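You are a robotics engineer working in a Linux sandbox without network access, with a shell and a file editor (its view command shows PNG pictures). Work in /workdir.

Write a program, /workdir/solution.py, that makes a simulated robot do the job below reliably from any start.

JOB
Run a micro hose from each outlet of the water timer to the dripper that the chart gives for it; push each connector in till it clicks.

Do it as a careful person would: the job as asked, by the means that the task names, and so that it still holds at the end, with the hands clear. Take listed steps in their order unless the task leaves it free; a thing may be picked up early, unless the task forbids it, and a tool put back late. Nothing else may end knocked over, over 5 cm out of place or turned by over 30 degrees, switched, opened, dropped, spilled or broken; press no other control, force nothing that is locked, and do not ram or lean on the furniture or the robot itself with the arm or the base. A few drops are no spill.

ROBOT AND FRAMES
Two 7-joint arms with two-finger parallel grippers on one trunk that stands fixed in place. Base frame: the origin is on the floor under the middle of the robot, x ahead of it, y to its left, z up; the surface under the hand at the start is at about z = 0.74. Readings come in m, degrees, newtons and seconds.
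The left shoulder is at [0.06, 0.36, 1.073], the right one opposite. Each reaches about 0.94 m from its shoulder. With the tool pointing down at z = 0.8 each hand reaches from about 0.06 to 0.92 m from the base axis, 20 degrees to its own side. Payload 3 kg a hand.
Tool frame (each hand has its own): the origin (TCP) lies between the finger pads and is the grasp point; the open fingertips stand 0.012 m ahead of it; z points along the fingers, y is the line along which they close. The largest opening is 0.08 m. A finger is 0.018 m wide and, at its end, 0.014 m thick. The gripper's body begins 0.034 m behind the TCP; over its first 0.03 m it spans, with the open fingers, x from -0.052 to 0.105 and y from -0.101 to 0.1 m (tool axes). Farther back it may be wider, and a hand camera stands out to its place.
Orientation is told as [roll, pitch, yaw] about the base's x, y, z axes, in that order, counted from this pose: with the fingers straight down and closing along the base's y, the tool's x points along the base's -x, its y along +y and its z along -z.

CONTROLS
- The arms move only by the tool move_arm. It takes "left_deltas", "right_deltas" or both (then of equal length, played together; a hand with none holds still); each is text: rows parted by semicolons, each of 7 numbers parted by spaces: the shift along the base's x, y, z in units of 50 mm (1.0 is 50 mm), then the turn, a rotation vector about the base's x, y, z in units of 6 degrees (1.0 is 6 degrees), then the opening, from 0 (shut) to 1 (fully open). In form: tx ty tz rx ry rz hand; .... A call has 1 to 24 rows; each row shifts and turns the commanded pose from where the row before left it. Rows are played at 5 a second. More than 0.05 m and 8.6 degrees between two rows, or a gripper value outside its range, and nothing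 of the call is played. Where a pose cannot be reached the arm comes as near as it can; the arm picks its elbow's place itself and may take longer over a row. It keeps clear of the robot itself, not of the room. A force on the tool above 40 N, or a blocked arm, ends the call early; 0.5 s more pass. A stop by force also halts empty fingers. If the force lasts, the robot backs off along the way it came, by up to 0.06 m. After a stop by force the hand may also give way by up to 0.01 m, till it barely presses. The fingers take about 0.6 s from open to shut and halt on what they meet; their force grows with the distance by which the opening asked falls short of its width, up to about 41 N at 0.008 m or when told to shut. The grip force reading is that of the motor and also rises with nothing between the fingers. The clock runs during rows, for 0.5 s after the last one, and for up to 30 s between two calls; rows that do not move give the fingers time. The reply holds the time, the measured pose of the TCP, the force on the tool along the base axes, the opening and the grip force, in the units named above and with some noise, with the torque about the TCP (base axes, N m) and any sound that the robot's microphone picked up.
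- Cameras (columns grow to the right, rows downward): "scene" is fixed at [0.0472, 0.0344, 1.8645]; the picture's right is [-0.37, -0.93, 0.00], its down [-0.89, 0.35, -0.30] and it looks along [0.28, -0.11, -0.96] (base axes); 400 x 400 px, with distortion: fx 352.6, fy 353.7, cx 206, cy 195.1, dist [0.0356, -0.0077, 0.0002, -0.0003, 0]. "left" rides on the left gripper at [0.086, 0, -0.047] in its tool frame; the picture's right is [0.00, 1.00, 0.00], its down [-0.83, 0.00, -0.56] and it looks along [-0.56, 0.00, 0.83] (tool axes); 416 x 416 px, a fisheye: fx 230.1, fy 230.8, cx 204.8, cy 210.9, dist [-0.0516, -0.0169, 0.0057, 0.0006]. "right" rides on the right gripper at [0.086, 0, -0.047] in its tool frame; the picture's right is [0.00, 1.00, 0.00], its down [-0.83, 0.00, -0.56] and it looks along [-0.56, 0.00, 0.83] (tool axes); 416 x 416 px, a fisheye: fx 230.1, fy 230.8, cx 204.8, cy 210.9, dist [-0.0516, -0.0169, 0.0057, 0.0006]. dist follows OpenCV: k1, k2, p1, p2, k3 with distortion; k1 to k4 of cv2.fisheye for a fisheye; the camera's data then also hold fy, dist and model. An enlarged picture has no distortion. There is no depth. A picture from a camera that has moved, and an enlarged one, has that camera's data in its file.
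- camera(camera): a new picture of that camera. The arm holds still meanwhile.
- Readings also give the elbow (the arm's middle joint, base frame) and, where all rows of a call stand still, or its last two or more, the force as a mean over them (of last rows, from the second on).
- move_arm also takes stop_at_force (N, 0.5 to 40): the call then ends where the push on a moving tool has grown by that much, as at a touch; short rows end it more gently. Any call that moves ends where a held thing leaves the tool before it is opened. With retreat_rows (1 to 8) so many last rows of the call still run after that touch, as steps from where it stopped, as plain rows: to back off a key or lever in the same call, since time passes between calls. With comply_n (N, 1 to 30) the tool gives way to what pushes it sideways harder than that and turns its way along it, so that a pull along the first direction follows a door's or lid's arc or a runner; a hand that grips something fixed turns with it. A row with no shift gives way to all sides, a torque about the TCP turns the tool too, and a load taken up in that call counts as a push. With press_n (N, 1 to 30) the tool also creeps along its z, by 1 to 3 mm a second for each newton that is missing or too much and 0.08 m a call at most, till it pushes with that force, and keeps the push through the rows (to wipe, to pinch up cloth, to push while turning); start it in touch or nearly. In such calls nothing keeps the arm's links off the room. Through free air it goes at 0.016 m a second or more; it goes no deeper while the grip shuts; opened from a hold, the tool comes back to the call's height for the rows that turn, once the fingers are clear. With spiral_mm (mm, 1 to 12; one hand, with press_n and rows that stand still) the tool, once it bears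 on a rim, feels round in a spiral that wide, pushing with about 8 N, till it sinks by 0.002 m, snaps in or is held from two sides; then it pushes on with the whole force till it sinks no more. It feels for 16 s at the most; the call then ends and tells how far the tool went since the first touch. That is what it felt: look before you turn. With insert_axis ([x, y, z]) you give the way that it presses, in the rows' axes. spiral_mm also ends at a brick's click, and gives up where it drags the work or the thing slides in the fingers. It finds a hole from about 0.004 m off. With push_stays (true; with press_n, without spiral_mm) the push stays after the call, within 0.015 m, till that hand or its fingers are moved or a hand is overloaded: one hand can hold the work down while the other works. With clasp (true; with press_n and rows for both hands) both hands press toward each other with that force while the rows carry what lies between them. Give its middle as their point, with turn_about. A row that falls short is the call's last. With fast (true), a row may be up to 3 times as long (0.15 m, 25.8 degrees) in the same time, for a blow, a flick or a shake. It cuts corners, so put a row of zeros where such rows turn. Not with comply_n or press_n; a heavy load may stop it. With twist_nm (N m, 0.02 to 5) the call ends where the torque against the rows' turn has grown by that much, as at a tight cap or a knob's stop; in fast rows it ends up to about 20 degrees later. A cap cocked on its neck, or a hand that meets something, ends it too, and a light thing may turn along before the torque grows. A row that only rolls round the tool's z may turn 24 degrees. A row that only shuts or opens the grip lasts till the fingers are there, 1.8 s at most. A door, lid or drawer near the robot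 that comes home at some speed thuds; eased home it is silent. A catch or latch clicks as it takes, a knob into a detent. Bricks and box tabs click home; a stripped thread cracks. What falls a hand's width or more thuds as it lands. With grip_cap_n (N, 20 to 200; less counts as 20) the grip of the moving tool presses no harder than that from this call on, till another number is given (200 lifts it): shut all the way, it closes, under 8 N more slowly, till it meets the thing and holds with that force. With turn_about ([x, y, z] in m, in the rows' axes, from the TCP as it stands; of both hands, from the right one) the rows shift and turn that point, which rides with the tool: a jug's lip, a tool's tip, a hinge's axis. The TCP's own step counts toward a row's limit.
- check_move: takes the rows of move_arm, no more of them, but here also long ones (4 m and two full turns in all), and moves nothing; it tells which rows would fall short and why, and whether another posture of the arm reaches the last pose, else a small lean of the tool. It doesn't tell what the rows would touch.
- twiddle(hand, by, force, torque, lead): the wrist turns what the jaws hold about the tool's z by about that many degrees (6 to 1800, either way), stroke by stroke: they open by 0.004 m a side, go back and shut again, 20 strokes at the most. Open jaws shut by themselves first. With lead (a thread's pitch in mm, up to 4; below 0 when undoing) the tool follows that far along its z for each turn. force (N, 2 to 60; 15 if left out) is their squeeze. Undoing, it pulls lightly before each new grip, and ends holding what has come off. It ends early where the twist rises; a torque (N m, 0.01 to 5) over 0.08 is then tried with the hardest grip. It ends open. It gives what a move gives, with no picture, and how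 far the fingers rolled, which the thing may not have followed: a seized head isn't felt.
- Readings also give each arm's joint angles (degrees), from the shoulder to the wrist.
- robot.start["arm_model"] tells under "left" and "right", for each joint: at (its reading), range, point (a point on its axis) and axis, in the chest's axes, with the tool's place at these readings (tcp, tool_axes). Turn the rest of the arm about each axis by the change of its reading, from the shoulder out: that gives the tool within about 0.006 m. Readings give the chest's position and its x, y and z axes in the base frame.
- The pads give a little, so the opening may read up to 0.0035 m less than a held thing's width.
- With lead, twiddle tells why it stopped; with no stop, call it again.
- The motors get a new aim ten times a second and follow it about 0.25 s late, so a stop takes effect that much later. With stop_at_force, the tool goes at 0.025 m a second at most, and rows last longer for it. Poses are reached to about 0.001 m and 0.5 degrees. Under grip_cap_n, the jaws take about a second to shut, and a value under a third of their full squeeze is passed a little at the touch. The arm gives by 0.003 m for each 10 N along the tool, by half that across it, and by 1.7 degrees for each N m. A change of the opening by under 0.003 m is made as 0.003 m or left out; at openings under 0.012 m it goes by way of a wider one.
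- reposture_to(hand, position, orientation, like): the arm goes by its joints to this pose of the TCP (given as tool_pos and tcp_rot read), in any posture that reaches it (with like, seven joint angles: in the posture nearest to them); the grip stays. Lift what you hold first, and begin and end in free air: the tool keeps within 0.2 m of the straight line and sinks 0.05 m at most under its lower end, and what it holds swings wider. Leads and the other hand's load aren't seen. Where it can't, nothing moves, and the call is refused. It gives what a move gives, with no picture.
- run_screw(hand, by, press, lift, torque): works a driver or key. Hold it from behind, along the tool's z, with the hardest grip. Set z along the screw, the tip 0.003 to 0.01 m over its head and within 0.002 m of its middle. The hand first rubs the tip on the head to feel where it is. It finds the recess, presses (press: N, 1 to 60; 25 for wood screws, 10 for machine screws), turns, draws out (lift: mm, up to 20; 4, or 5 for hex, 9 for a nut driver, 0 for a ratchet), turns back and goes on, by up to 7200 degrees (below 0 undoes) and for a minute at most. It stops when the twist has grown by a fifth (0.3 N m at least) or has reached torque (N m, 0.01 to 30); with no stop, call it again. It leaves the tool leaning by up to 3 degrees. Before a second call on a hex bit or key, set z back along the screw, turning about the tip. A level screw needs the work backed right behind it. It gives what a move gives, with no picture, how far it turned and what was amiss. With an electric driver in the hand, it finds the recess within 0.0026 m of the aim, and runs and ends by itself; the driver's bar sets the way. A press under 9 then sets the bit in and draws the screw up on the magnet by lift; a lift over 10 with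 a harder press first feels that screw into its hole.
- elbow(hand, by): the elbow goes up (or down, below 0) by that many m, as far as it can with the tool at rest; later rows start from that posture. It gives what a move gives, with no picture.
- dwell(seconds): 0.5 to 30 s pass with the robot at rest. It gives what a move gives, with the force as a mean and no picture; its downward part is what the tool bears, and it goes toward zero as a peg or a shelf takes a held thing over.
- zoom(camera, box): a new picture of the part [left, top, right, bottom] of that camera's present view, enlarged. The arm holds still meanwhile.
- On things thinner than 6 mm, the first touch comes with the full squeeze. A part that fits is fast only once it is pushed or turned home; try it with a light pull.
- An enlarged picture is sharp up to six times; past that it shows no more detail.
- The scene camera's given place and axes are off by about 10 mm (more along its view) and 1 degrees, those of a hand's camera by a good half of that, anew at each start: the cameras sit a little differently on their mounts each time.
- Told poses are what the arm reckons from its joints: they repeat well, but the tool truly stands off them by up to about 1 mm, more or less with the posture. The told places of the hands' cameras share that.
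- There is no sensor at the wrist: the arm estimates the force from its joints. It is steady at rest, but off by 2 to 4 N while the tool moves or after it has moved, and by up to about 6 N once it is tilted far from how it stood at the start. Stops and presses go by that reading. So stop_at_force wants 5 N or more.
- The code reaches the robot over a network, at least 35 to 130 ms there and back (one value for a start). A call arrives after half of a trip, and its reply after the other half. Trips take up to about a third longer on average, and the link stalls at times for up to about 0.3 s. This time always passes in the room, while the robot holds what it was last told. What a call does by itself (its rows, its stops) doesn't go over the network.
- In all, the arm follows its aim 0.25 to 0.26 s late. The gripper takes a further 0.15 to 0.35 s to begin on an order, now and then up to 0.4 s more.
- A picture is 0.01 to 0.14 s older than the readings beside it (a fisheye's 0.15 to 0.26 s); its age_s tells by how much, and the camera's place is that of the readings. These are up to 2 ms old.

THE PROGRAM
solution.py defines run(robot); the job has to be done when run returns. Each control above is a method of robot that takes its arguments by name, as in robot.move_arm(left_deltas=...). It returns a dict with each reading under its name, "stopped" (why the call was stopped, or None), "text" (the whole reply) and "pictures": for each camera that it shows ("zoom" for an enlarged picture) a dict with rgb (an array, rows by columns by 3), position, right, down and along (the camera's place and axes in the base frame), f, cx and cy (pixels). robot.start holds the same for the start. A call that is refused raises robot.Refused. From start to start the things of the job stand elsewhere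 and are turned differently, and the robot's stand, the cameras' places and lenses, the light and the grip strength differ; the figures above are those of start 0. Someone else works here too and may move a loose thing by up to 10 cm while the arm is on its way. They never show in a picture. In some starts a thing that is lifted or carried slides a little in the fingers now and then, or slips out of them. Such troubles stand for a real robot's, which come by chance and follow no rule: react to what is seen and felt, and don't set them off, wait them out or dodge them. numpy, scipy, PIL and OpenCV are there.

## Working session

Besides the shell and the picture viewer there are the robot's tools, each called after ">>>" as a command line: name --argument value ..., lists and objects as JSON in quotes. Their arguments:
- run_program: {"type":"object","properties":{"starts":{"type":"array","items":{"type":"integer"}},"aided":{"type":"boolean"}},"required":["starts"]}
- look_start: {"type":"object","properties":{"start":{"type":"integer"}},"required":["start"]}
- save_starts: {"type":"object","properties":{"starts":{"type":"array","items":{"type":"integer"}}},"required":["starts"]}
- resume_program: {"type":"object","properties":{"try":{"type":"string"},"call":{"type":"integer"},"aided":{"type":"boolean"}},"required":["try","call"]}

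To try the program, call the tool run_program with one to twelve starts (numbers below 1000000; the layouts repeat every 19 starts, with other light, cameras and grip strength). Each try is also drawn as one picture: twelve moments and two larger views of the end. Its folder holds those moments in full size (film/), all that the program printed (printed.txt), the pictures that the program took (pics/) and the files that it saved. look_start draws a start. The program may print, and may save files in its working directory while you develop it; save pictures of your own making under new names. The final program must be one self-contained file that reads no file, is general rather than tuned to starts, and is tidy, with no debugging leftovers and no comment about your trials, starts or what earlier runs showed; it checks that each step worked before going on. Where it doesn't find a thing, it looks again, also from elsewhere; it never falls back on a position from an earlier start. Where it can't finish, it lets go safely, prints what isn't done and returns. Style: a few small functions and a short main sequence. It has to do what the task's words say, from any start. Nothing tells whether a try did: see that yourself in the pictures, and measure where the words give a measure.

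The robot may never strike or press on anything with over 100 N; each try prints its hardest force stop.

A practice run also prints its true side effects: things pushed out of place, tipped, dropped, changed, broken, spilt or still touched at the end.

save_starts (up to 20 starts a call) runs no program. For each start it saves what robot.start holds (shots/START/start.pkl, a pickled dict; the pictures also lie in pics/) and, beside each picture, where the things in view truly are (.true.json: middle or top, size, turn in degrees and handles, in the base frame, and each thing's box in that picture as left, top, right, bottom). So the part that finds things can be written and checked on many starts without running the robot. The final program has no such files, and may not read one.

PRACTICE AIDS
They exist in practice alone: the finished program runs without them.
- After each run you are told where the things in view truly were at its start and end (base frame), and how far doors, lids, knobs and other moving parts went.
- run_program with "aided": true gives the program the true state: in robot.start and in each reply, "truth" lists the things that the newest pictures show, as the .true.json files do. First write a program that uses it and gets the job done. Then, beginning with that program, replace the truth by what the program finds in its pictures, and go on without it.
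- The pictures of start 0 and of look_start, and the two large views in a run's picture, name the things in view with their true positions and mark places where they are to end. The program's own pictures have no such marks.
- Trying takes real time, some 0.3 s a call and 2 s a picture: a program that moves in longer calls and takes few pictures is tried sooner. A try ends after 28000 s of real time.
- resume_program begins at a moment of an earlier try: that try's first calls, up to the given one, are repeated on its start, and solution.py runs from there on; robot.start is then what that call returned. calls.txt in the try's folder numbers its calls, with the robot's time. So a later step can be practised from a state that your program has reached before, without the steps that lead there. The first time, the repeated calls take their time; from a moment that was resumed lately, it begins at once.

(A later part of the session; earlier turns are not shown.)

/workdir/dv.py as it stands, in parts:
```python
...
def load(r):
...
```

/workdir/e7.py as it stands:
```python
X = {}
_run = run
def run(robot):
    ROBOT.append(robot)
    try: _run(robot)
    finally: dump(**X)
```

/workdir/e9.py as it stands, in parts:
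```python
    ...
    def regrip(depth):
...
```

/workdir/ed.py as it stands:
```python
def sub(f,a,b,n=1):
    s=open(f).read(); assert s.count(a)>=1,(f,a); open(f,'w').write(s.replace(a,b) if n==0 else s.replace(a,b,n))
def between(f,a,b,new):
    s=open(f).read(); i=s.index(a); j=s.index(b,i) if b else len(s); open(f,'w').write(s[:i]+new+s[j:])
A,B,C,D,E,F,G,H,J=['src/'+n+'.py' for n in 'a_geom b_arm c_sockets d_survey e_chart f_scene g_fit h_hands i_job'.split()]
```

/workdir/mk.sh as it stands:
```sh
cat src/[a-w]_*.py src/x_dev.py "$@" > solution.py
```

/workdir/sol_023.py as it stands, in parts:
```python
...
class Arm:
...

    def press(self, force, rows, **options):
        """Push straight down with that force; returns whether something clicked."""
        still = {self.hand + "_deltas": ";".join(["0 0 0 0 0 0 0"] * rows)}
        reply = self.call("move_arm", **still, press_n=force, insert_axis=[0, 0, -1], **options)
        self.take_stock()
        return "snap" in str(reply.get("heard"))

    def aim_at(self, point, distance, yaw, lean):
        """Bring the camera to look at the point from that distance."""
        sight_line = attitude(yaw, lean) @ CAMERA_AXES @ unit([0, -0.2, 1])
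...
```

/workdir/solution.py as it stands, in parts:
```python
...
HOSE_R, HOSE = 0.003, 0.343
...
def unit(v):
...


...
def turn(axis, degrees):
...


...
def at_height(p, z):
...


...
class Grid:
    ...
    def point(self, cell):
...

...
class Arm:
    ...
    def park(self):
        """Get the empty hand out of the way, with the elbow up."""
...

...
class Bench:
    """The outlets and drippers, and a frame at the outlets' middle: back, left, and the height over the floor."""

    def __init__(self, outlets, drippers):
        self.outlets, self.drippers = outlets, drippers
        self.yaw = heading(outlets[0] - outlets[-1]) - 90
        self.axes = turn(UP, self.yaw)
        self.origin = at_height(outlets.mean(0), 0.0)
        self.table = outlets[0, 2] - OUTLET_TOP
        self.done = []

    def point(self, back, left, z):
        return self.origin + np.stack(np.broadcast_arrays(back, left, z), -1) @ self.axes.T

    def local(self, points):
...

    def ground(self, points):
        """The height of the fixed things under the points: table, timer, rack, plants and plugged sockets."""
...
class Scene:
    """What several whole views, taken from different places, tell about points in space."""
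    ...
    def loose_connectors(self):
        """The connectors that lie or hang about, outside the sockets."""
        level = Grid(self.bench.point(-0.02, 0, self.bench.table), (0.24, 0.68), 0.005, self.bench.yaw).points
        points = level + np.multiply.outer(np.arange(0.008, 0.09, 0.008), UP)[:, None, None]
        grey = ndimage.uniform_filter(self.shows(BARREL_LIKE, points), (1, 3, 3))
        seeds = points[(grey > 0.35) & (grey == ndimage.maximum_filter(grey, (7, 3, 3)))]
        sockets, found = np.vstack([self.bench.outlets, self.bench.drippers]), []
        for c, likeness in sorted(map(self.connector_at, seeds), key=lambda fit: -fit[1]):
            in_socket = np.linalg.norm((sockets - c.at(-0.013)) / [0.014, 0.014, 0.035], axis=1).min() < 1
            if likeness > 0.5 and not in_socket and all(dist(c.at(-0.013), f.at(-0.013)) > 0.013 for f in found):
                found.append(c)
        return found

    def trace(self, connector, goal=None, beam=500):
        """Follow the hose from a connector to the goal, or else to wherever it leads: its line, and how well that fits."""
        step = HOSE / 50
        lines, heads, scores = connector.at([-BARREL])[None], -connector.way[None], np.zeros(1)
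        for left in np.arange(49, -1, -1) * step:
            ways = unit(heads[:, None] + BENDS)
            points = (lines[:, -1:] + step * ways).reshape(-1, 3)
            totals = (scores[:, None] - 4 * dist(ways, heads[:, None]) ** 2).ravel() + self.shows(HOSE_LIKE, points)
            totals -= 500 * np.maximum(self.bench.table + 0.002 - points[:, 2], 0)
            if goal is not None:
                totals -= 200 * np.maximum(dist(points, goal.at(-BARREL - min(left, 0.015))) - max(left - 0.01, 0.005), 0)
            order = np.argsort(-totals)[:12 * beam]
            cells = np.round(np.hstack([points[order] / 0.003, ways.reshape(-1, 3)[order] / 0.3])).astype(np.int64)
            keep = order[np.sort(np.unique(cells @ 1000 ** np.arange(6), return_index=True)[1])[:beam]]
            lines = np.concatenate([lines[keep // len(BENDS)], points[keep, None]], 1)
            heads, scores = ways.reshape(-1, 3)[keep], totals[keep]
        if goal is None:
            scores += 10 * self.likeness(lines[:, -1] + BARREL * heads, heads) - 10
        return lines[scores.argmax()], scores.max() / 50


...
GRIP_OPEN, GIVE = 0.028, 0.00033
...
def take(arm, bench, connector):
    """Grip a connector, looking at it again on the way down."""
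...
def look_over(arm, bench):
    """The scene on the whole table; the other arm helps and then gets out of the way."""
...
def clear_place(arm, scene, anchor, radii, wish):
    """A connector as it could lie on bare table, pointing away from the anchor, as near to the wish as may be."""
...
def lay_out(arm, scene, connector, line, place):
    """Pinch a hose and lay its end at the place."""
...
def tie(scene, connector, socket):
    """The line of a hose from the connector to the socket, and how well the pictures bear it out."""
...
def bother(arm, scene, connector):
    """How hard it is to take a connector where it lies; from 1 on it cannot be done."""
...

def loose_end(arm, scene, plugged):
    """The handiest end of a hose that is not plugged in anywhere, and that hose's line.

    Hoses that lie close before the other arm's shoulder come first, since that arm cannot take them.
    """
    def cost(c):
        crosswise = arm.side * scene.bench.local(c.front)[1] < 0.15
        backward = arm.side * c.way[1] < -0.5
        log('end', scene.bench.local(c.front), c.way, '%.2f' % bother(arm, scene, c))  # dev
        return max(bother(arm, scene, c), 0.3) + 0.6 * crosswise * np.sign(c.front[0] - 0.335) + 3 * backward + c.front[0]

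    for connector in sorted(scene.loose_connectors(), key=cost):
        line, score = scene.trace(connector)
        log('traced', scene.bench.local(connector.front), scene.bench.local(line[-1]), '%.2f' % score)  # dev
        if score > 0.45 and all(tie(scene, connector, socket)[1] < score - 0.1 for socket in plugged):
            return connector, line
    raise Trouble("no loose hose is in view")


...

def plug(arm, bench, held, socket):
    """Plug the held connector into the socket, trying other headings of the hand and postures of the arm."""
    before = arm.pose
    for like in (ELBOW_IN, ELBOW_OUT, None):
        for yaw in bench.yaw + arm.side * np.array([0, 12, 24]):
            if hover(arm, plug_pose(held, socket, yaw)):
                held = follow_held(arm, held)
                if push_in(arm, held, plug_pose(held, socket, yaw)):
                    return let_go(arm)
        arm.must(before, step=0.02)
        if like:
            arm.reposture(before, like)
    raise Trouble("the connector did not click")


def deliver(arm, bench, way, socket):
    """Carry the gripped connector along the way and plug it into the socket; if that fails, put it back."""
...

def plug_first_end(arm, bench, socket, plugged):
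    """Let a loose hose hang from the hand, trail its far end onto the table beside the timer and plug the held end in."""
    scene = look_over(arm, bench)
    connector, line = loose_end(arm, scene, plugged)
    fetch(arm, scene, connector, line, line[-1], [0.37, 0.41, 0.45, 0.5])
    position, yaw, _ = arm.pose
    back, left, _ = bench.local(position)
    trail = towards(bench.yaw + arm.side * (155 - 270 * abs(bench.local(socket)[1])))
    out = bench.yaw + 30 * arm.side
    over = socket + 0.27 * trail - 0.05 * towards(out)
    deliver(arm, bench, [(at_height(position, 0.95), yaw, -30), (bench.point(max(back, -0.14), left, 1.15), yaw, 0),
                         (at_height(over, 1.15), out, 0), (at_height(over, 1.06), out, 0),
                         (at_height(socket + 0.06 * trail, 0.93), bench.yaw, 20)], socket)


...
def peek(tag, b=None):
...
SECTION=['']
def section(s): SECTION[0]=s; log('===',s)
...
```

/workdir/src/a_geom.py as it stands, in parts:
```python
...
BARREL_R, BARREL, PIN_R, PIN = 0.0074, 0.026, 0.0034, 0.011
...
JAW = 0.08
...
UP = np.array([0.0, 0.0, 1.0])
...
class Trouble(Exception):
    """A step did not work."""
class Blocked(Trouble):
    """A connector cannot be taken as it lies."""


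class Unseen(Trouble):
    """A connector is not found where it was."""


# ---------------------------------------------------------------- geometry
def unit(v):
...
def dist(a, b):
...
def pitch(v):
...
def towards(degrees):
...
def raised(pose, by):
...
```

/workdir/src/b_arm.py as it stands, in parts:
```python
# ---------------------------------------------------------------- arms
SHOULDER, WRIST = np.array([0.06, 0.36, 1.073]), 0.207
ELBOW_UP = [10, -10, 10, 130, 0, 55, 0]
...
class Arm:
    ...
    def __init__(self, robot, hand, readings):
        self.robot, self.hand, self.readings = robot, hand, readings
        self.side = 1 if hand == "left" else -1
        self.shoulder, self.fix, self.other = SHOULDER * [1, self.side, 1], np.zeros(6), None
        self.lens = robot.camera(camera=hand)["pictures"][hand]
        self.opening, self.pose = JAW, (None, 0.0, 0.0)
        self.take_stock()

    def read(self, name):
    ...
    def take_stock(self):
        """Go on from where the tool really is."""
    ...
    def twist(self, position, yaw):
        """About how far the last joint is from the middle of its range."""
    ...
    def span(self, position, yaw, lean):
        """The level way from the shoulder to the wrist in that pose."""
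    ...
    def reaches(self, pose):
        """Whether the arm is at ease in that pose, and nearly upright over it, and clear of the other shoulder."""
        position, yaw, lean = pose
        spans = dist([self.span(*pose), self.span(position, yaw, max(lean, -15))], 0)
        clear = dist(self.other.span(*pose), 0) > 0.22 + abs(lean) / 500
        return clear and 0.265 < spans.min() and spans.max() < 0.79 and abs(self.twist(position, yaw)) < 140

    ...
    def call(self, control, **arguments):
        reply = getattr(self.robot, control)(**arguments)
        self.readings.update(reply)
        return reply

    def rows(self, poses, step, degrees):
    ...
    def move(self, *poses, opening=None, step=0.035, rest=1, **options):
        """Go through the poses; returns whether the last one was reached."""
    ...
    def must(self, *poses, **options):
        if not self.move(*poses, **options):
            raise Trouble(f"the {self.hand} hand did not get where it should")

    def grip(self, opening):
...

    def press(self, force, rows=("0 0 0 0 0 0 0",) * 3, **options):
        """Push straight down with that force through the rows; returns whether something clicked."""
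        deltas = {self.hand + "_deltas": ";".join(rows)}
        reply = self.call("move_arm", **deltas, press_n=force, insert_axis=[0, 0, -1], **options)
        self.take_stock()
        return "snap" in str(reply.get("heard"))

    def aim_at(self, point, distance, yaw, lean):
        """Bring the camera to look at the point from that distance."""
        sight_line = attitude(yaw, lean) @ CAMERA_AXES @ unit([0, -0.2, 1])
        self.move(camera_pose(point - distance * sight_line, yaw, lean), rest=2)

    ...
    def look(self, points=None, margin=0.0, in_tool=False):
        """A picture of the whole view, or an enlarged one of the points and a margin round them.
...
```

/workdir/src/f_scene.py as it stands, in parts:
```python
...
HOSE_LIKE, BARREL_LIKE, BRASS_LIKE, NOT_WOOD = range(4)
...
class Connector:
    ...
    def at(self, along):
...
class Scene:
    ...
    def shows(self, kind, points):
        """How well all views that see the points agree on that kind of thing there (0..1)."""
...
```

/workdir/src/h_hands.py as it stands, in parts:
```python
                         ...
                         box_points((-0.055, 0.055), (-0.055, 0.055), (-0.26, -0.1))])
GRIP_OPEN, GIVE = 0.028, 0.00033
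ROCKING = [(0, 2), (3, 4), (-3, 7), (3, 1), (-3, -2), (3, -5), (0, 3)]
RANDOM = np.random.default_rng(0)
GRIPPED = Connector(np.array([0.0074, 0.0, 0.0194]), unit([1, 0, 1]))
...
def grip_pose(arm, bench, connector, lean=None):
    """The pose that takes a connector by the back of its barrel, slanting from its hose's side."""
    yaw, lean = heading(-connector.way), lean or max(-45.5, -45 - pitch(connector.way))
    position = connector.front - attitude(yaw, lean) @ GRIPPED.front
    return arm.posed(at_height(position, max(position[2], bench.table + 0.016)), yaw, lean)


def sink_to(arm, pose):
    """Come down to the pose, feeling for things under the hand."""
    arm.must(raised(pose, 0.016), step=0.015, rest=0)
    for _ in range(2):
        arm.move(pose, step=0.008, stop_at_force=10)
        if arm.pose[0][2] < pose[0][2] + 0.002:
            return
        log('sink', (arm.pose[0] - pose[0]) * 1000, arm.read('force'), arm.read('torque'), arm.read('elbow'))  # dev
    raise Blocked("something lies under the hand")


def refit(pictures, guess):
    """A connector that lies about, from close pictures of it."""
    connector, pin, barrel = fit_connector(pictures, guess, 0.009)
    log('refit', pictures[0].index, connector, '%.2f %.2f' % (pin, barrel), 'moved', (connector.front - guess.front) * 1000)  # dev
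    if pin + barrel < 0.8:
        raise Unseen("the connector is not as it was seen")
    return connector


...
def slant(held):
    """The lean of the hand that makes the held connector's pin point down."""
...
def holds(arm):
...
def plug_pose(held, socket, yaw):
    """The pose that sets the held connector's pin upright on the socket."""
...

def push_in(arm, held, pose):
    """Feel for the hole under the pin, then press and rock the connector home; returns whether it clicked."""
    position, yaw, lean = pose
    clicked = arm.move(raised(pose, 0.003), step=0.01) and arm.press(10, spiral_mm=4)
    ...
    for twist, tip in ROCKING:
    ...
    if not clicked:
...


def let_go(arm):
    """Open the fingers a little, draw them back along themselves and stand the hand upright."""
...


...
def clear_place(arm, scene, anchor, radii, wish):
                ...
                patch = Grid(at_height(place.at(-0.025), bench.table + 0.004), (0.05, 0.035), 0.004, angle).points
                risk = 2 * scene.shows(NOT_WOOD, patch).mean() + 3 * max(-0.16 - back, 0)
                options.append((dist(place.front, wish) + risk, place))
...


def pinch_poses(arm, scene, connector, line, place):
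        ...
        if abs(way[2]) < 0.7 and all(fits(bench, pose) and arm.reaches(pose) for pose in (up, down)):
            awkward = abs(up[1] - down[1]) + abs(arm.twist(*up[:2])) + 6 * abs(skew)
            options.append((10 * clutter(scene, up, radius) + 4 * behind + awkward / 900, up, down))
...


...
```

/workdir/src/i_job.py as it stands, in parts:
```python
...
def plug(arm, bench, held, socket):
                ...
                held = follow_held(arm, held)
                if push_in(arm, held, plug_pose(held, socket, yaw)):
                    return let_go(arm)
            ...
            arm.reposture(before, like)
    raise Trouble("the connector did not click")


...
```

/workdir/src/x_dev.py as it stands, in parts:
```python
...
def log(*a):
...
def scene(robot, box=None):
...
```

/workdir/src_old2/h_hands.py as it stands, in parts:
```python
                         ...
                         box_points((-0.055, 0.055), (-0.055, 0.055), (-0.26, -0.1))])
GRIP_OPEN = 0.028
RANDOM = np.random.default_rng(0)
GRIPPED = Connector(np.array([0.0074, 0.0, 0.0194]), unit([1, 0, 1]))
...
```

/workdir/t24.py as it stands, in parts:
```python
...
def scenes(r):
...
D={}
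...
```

```bash
cd /workdir && cp -r src src_old4 && cat > /tmp/e1.py <<'EOF'
exec(open('ed.py').read())
# --- arm
sub(B,"self.opening, self.pose = JAW, (None, 0.0, 0.0)","self.opening, self.pose, self.clicks = JAW, (None, 0.0, 0.0), 0")
sub(B,"        clear = dist(self.other.span(*pose), 0) > 0.22 + abs(lean) / 500\n","        clear = lean == 0 or dist(self.other.span(position, 0, 0), 0) > 0.26\n")
sub(B,"        self.readings.update(reply)\n","        self.readings.update(reply)\n        self.clicks += \"snap\" in str(reply.get(\"heard\"))\n")
sub(B,'raise Trouble(f"the {self.hand} hand did not get where it should")','raise Blocked(f"the {self.hand} hand did not get where it should")')
between(B,"    def press(self","    def aim_at",'''    def press(self, force, rows, **options):
        """Push straight down with that force for so many rows, then take the push off again."""
        deltas = {self.hand + "_deltas": ";".join(["0 0 0 0 0 0 0"] * rows)}
        self.call("move_arm", **deltas, press_n=force, insert_axis=[0, 0, -1], **options)
        self.take_stock()
        log('pressed', force, self.read('force'), self.clicks)  # dev
        self.move(raised(self.pose, GIVE * max(self.read("force")[2], 0)), step=0.005)

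''')
sub(B,"SHOULDER, WRIST = np.array([0.06, 0.36, 1.073]), 0.207","SHOULDER, WRIST, GIVE = np.array([0.06, 0.36, 1.073]), 0.207, 0.00033")
sub(A,'"""A connector cannot be taken as it lies."""','"""The hand cannot get to where it should."""')
sub(A,'''

class Unseen(Trouble):
    """A connector is not found where it was."""
''','')
sub(H,'raise Unseen(','raise Trouble(')
# --- hands
sub(H,'''GRIP_OPEN, GIVE = 0.028, 0.00033
ROCKING = [(0, 2), (3, 4), (-3, 7), (3, 1), (-3, -2), (3, -5), (0, 3)]
''','GRIP_OPEN = 0.028\n')
sub(H,"max(-45.5, -45 - pitch(connector.way))","max(-45.5, -45 - 0.75 * pitch(connector.way))")
sub(H,"if arm.pose[0][2] < pose[0][2] + 0.002:","if arm.pose[0][2] < pose[0][2] + 0.0035:")
between(H,"def push_in(","def let_go(",'''def regrip(arm, socket, yaw, lean):
    """Let go of a connector that sticks halfway in, so that it stands straight in the hole, and grip it anew."""
    arm.grip(0.021)
    arm.must((socket + 0.023 * UP - 0.007 * towards(yaw), yaw, lean), step=0.005, rest=3)
    arm.grip(0)
    log('regrip', arm.read('grip_width'), arm.read('force'))  # dev
    if not holds(arm):
        raise Trouble("the connector has left the socket")


def push_in(arm, held, socket, yaw):
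    """Feel for the hole under the pin and press the connector home; returns False if the hole was missed."""
    pose, clicks = plug_pose(held, socket, yaw), arm.clicks
    arm.must(raised(pose, 0.003), step=0.01)
    arm.press(20, rows=3, spiral_mm=4)
    tip, side = arm.pose[0] + arm.axes @ (held.at(PIN) * [1, 0, 1]), towards(yaw + 90)
    entered = socket[2] - tip[2] > 0.0035
    log('sunk', (socket - tip) * 1000, '%.1f' % (arm.pose[2] - pose[2]), '%.1f' % slant(held), arm.clicks > clicks)  # dev
    for lean in (43, 40, 45):
        if entered and arm.clicks == clicks:
            regrip(arm, socket + (tip - socket) @ side * side, yaw, lean)
            arm.press(30, rows=6)
            log('pushed', (arm.pose[0] - socket) * 1000, arm.clicks > clicks)  # dev
    if arm.clicks == clicks:
        arm.look(socket, 0.02)  # dev
        arm.move(raised(arm.pose, 0.03), step=0.005)
        if entered:
            raise Trouble("the connector did not click")
    return arm.clicks > clicks


''')
sub(H,"risk = 2 * scene.shows(NOT_WOOD, patch).mean() + 3 * max(-0.16 - back, 0)","risk = 2 * scene.shows(NOT_WOOD, patch).mean() + 3 * max(-0.16 - back, 0) + RANDOM.uniform(0, 0.05)")
sub(H,"awkward = abs(up[1] - down[1]) + abs(arm.twist(*up[:2])) + 6 * abs(skew)","awkward = abs(up[1] - down[1]) + abs(arm.twist(*up[:2])) + 6 * abs(skew) + RANDOM.uniform(0, 120)")
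# --- job
sub(J,"if push_in(arm, held, plug_pose(held, socket, yaw)):","if push_in(arm, held, socket, yaw):")
sub(J,'''    raise Trouble("the connector did not click")''','''    raise Trouble("the connector did not go in")''')
EOF
python /tmp/e1.py; cat t24.py; cat st.py; cat pk.py; cat dv.py
```

```text
exec(open('dv.py').read())
from multiprocessing import Pool
def scenes(r):
    sec=None; done=[]; out=[]
    for l in open('runs/'+r+'/log.txt'):
        if l.startswith('==='):
            if sec: done=done+[sec]
            sec=l.split()[1]
        if l.startswith('scene'): out.append((r,sec,done,eval(l[6:])))
    return out
D={}
def one(a):
    r,sec,done,ix=a
    if r not in D: D.clear(); D[r]=load('runs/'+r)
    P,X=D[r]; b=Bench(X['S'][:6],X['S'][6:]); sc=Scene([P[i] for i in ix],b)
    ks=[int(s[1]) for s in done if s[0]=='D' and 'O'+s[1] not in done]; out=[]
    for c in sorted(sc.loose_connectors(),key=lambda c:-c.front[1]):
        line,s=sc.trace(c); t=sorted([(tie(sc,c,b.drippers[k])[1],k) for k in ks])[::-1]
        lk=sc.likeness(c.front[None],c.way[None])[0]
        out.append('(%.2f %.2f%s L%.1f f%.2f'%(*b.local(c.front)[:2],' z%.2f'%c.front[2] if c.front[2]>0.76 else '',lk,s)+''.join(' D%d:%.2f'%(k,v) for v,k in t[:2] if v>0.1)+')')
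    return '%s %s %d '%(r[4:],sec,ix[0])+' '.join(out)
if __name__=='__main__':
    S=[]
    for a in sys.argv[1:]:
        r,secs=a.split(':'); seen=set()
        for s in scenes(r):
            if s[1] in secs.split(',') and s[1] not in seen: S.append(s); seen.add(s[1])
    for o in Pool(2).map(one,S,chunksize=1): print(o)
# plugging statistics
import sys,glob,re,numpy as np
for r in sorted(glob.glob('runs/'+sys.argv[1])):
    out=[]; sec=''; q=''
    for l in open(r+'/log.txt'):
        if l.startswith('==='): sec=l.split()[1]
        m=re.search(r' q \[([^]]*)\]',l)
        if m: q=m.group(1).split(', ')[5]
        if l.startswith('held'): out.append('\n %s s%.0f'%(sec,float(l.split(']')[1].split()[0])))
        if l.startswith(('sunk','pushed')):
            v=np.array(l.split('[')[1].split(']')[0].split(),float); rest=l.split(']')[1].split()
            out.append('%s(%.0f %.0f %.0f l%.0f q%s%s)'%(l[0],*v,float(rest[0]),q,'*' if rest[1]=='True' else ''))
    print(r,' '.join(out).replace('\n',' |'))
# usage: pk.py size cols RUN:idx,idx RUN:idx ... -> v/a.png
import sys,pickle,cv2,numpy as np
size,cols=int(sys.argv[1]),int(sys.argv[2]); ims=[]
for a in sys.argv[3:]:
    r,ix=a.split(':'); o=pickle.load(open('runs/'+r+'/out.pkl','rb'))
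    for i in map(int,ix.split(',')):
        p=o[i]; im=cv2.resize(p['rgb'][:,:,::-1],(size,size),interpolation=cv2.INTER_CUBIC)
        cv2.putText(im,'%s %d %s'%(r[9:],i,p.get('tag','')),(4,16),0,.5,(0,255,255),1,cv2.LINE_AA); ims.append(im)
while len(ims)%cols: ims.append(ims[0]*0)
cv2.imwrite('v/a.png',np.vstack([np.hstack(ims[k:k+cols]) for k in range(0,len(ims),cols)]))
import pickle,glob,time,sys
for f in sorted(glob.glob('src/[a-w]_*.py')): exec(compile(open(f).read(),f,'exec'))
np.set_printoptions(precision=4,suppress=True,linewidth=200)
def load(r):
    o=pickle.load(open(r+'/out.pkl','rb')); X=pickle.load(open(r+'/extra.pkl','rb'))
    return [Picture(d,X['fix'][d['hand']] if 'fix' in X and 'hand' in d else d.get('fix',np.zeros(6))) for d in o],X
def bgr(rgb): return np.ascontiguousarray((np.clip(rgb,0,1)*255).astype(np.uint8)[:,:,::-1])
def draw(p,conns=(),lines=(),k=2):
    im=cv2.resize(p.rgb[:,:,::-1],None,fx=k,fy=k,interpolation=cv2.INTER_CUBIC)
    px=lambda q:np.round((p.project(q)+0.5)*k-0.5).astype(np.int32)
    cols=[(0,0,255),(0,255,0),(255,0,0),(0,255,255),(255,0,255),(255,255,0)]
    for i,l in enumerate(lines): cv2.polylines(im,[px(l)],False,cols[i%6],1)
    for i,c in enumerate(conns):
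        a,b=px(c.at([-BARREL,PIN])); cv2.line(im,tuple(a),tuple(b),(0,0,255),1); cv2.putText(im,str(i),tuple(b+[3,-3]),0,.45,(255,255,255),1)
    return im
def drawfit(p,c,size=416):
    im=cv2.resize(p.rgb[:,:,::-1],None,fx=2,fy=2,interpolation=cv2.INTER_CUBIC)
    for sh,col in((PIN_SHAPE,(255,0,0)),(BARREL_SHAPE,(0,0,255))):
        for q in (p.project(outline(p,c,sh))+0.5)*2-0.5: cv2.circle(im,tuple(np.round(q*8).astype(int)),12,col,-1,cv2.LINE_AA,3)
    return cv2.resize(im,(size,size),interpolation=cv2.INTER_AREA)
```

```bash
cd /workdir && cat > /tmp/e2.py <<'EOF'
exec(open('ed.py').read())
sub(C,'''    """The outlets and drippers, and a frame at the outlets' middle: back, left, and the height over the floor."""
''','''    """The outlets and drippers, and a frame at the outlets' middle: back, left, and the height over the floor.

    It also keeps how far the job is: the outlets that are done, where the free ends of the hoses that hang
    from drippers were left, and the places at which connectors have been tried.
    """
''')
sub(C,"        self.done = []\n","        self.done, self.tails, self.tried = [], {}, []\n")
sub(F,"if likeness > 0.5 and not in_socket and all(","if likeness > 0.5 and not in_socket and self.bench.local(c.front)[0] < 0.17 + 0.05 * (c.front[2] < self.bench.table + 0.03) and all(")
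between(J,"def loose_end(","def plug(",'''def loose_end(arm, scene):
    """The handiest end of a hose that is not plugged in anywhere, and that hose's line.

    Hoses that lie close before the other arm's shoulder come first, since that arm cannot take them.
    """
    bench = scene.bench

    def cost(c):
        crosswise = (arm.side * bench.local(c.front)[1] < 0.15) * np.sign(c.front[0] - 0.335)
        backward = arm.side * c.way[1] < -0.5
        tries = sum(dist(place, c.front) < 0.015 for place in bench.tried)
        log('end', scene.bench.local(c.front), c.way, '%.2f' % bother(arm, scene, c))  # dev
        return max(bother(arm, scene, c), 0.3) + 0.6 * crosswise + 3 * backward + 1.5 * tries + c.front[0]

    for connector in sorted(scene.loose_connectors(), key=cost):
        line, score = scene.trace(connector)
        log('traced', scene.bench.local(connector.front), scene.bench.local(line[-1]), '%.2f' % score)  # dev
        if score > 0.45 and all(tie(scene, connector, bench.drippers[k])[1] < score - 0.1 for k in bench.tails):
            return connector, line
    raise Trouble("no loose hose is in view")


def tail_end(scene, dripper):
    """The free end of the hose that is plugged into the dripper, and that hose's line.

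    All free ends are shared out among the drippers at once, by their hoses and by where they were left.
    """
    bench, ends = scene.bench, scene.loose_connectors()
    weights = np.zeros((6, len(ends) + 6))
    for (k, place), (i, end) in product(bench.tails.items(), enumerate(ends)):
        if dist(end.front, bench.drippers[k]) < HOSE + 0.03:
            weights[k, i] = max(tie(scene, end, bench.drippers[k])[1], 0) + 0.4 * max(1 - dist(end.front, place) / 0.15, 0)
    i = linear_sum_assignment(-weights)[1][dripper]
    log('ties', *['\\n   %s %s%s' % (bench.local(c.front), weights[:, j].round(2), '*' * int(j == i)) for j, c in enumerate(ends)], '\\n   left', bench.local(bench.tails[dripper]))  # dev
    if weights[dripper, i] < 0.15:
        raise Trouble("the free end of a hose is not in view")
    line, score = tie(scene, ends[i], bench.drippers[dripper])
    return ends[i], line if score > 0.5 else scene.trace(ends[i])[0]


def fetch(arm, scene, connector, line, anchor, radii):
    """Grip the connector. One that lies badly is laid out at a distance from the anchor; returns that place then."""
    scene.bench.tried.append(connector.front)
    if bother(arm, scene, connector) < 1:
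        with suppress(Blocked):
            return take(arm, scene.bench, connector)
    log('blocked', '%.2f' % bother(arm, scene, connector))  # dev
    place = clear_place(arm, scene, anchor, radii, connector.front)
    lay_out(arm, scene, connector, line, place)
    return place


''')
between(J,"def plug_first_end(","def run(",'''def plug_first_end(arm, bench, dripper):
    """Plug a loose hose into the dripper, with its far end trailing on the table; returns whether that is done."""
    scene, socket = look_over(arm, bench), bench.drippers[dripper]
    connector, line = loose_end(arm, scene)
    if fetch(arm, scene, connector, line, line[-1], [0.37, 0.41, 0.45, 0.5]):
        return False
    position, yaw, _ = arm.pose
    back, left, _ = bench.local(position)
    aside = bench.local(socket)[1]
    trail, out = towards(bench.yaw + np.sign(aside) * 155 - 270 * aside), bench.yaw + 30 * arm.side
    over = socket + 0.27 * trail - 0.05 * towards(out)
    deliver(arm, bench, [(at_height(position, 0.95), yaw, -30), (bench.point(max(back, -0.14), left, 1.15), yaw, 0),
                         (at_height(over, 1.15), out, 0), (at_height(over, 1.06), out, 0),
                         (at_height(socket + 0.06 * trail, 0.93), bench.yaw, 20)], socket)
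    bench.tails[dripper] = at_height(socket + 0.27 * trail, bench.table)
    return True


def plug_second_end(arm, bench, dripper, outlet):
    """Plug the free end of the hose that comes from the dripper into the outlet; returns whether that is done."""
    scene, source, socket = look_over(arm, bench), bench.drippers[dripper], bench.outlets[outlet]
    connector, line = tail_end(scene, dripper)
    place = fetch(arm, scene, connector, line, source, [0.26])
    bench.tails[dripper] = (place or connector).front
    if place:
        return False
    position, yaw, _ = arm.pose
    inward = at_height(source + 0.18 * unit(at_height(position - source, 0)), 0.99)
    before = at_height(source - 0.15 * towards(bench.yaw), 1.0)
    deliver(arm, bench, [(inward, yaw, -10), (before, bench.yaw, 0),
                         (at_height(socket - 0.06 * towards(bench.yaw), 0.92), bench.yaw, 20)], socket)
    del bench.tails[dripper]
    bench.done.append(outlet)
    return True


def insist(step, arms, bench, dripper, *arguments):
    """Repeat a step till it is done: with the arm on the dripper's side, and at last with the other one in turn."""
    for attempt in range(12):
        arm = arms[(dripper > 2) != (attempt in (6, 7, 10))]
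        try:
            if step(arm, bench, dripper, *arguments):
                return
            log('LAID'); peek('laid')  # dev
        except Trouble as trouble:
            print(SECTION[0], end=' ')  # dev
            print(f"{arm.hand} hand: {trouble}")
            log('TROUBLE', trouble); peek('trouble')  # dev
            arm.grip(GRIP_OPEN)
        finally:
            arm.park()


def connect(arms, bench, chart):
    """Plug a hose into each dripper, then its other end into its outlet; returns the outlets left open."""
    for dripper in (0, 5, 1, 4, 2, 3):
        section('D%d' % dripper)  # dev
        insist(plug_first_end, arms, bench, dripper)
    for dripper in (2, 3, 1, 4, 0, 5):
        section('O%d' % dripper)  # dev
        if dripper in bench.tails:
            insist(plug_second_end, arms, bench, dripper, chart.index(dripper))
    return [outlet + 1 for outlet in range(6) if outlet not in bench.done]


''')
EOF
python /tmp/e2.py; sh mk.sh e7.py; python -c "import ast;ast.parse(open('solution.py').read())"
cat > t28.py <<'EOF'
# offline check of the global assignment on logged scenes
exec(open('t24.py').read().split("def one")[0])
LOG=[]
def log(*a): LOG.append(' '.join(str(x) for x in a))
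def one(a):
    r,sec,done,ix=a
    if r not in D: D.clear(); D[r]=load('runs/'+r)
    P,X=D[r]; b=Bench(X['S'][:6],X['S'][6:]); sc=Scene([P[i] for i in ix],b)
    for k in [int(s[1]) for s in done if s[0]=='D' and 'O'+s[1] not in done]:
        aside=b.local(b.drippers[k])[1]; b.tails[k]=at_height(b.drippers[k]+0.27*towards(b.yaw+np.sign(aside)*155-270*aside),b.table)
    LOG.clear()
    try: tail_end(sc,int(sec[1]))
    except Trouble as t: log(t)
    return '%s %s %d '%(r,sec,ix[0])+' '.join(LOG)+' '+str({k:b.local(v)[:2].round(2).tolist() for k,v in b.tails.items()})
if __name__=='__main__':
    S=[]
    for a in sys.argv[1:]:
        r,secs=a.split(':'); seen=set()
        for s in scenes(r):
            if s[1] in secs.split(',') and s[1] not in seen: S.append(s); seen.add(s[1])
    for o in Pool(2).map(one,S,chunksize=1): print(o)
EOF
time python t28.py 026_start33:O2 026_start28:O2 026_start37:O2 026_start29:O2 026_start36:O2
```

```text
026_start33 O2 122 ties 
   [-0.0841 -0.1956  0.7498] [0.   0.   0.17 1.11 0.   0.  ] 
   [0.0341 0.4766 0.7542] [1.13 0.03 0.   0.   0.   0.  ] 
   [0.0109 0.3768 0.7546] [0.07 1.04 0.   0.   0.   0.  ] 
   [-0.0072 -0.3827  0.7534] [0.   0.   0.   0.   1.14 0.06] 
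   [ 0.0659 -0.4833  0.7472] [0.  0.  0.  0.  0.  1.1] 
   [-0.1015  0.159   0.7442] [0.   0.   0.23 0.42 0.   0.  ]* 
   left [-0.1432  0.2081  0.7399] {0: [0.05, 0.49], 5: [0.05, -0.49], 1: [-0.06, 0.37], 4: [-0.06, -0.37], 2: [-0.14, 0.21], 3: [-0.14, -0.21]}
026_start28 O2 106 ties 
   [-0.0967 -0.2251  0.7493] [0.   0.   0.07 1.14 0.   0.  ] 
   [-0.0952  0.2265  0.7459] [0.   0.   0.97 0.27 0.   0.  ]* 
   [-0.0076  0.3737  0.7513] [0.04 1.12 0.   0.   0.   0.  ] 
   [-0.0046 -0.381   0.7508] [0.   0.   0.   0.   1.12 0.06] 
   [ 0.1043 -0.49    0.7429] [0.   0.   0.   0.   0.   1.14] 
   [0.1087 0.4828 0.7509] [0.96 0.   0.   0.   0.   0.  ] 
   left [-0.1432  0.2081  0.7398] {0: [0.05, 0.49], 5: [0.05, -0.49], 1: [-0.06, 0.37], 4: [-0.06, -0.37], 2: [-0.14, 0.21], 3: [-0.14, -0.21]}
026_start37 O2 106 ties 
   [0.0922 0.4846 0.748 ] [1.18 0.   0.   0.   0.   0.  ] 
   [-0.0774 -0.1959  0.7508] [0.   0.   0.19 1.08 0.   0.  ] 
   [-0.0095  0.3732  0.7513] [0.17 1.16 0.   0.   0.   0.  ] 
   [-0.0004 -0.3672  0.7513] [0.   0.   0.   0.11 1.15 0.03] 
   [-0.0582  0.2339  0.7501] [0.   0.03 0.9  0.22 0.   0.  ]* 
   [ 0.0946 -0.4917  0.7467] [0.  0.  0.  0.  0.  1.1] 
   left [-0.1435  0.2079  0.7399] {0: [0.05, 0.49], 5: [0.05, -0.49], 1: [-0.06, 0.37], 4: [-0.06, -0.37], 2: [-0.14, 0.21], 3: [-0.14, -0.21]}
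026_start36 O2 170 ties 
   [-0.0812 -0.19    0.7475] [0.   0.   0.18 1.08 0.   0.  ] 
   [-0.0238  0.3834  0.7543] [0.04 1.16 0.   0.   0.   0.  ] 
   [-0.1071  0.1961  0.75  ] [0.   0.   1.06 0.24 0.   0.  ]* 
   [-0.0008 -0.3876  0.7538] [0.   0.   0.   0.   1.07 0.08] 
   [0.0303 0.4953 0.7555] [1.12 0.   0.   0.   0.   0.  ] 
   [ 0.051  -0.455   0.7577] [0.   0.   0.   0.   0.22 1.05] 
   left [-0.1432  0.2081  0.7407] {0: [0.05, 0.49], 5: [0.05, -0.49], 1: [-0.06, 0.37], 4: [-0.06, -0.37], 2: [-0.14, 0.21], 3: [-0.14, -0.21]}
real	0m38.031s
user	1m2.739s
sys	0m1.514s
```

```bash
cd /workdir && cat > /tmp/e3.py <<'EOF'
exec(open('ed.py').read())
sub(J,"bench.tails[dripper] = at_height(socket + 0.27 * trail, bench.table)","bench.tails[dripper] = at_height(socket + 0.27 * trail + 0.04 * towards(bench.yaw), bench.table)")
between(F,'''        sockets, found = np.vstack''','''    def trace(''','''        sockets, found = np.vstack([self.bench.outlets, self.bench.drippers]), []
        for c, likeness in sorted(map(self.connector_at, seeds), key=lambda fit: -fit[1]):
            in_socket = np.linalg.norm((sockets - c.at(-0.013)) / [0.014, 0.014, 0.035], axis=1).min() < 1
            on_label = self.bench.ground(c.front) > self.bench.table + 0.15 and c.front[2] > self.bench.table + 0.03
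            if likeness > 0.5 and not in_socket and not on_label:
                found += [c] * all(dist(c.at(-0.013), f.at(-0.013)) > 0.013 for f in found)
        return found

''')
EOF
python /tmp/e3.py; sh mk.sh e7.py; python -m pyflakes solution.py 2>/dev/null | head; cp solution.py sol_028.py
```

```text
(no output)
```

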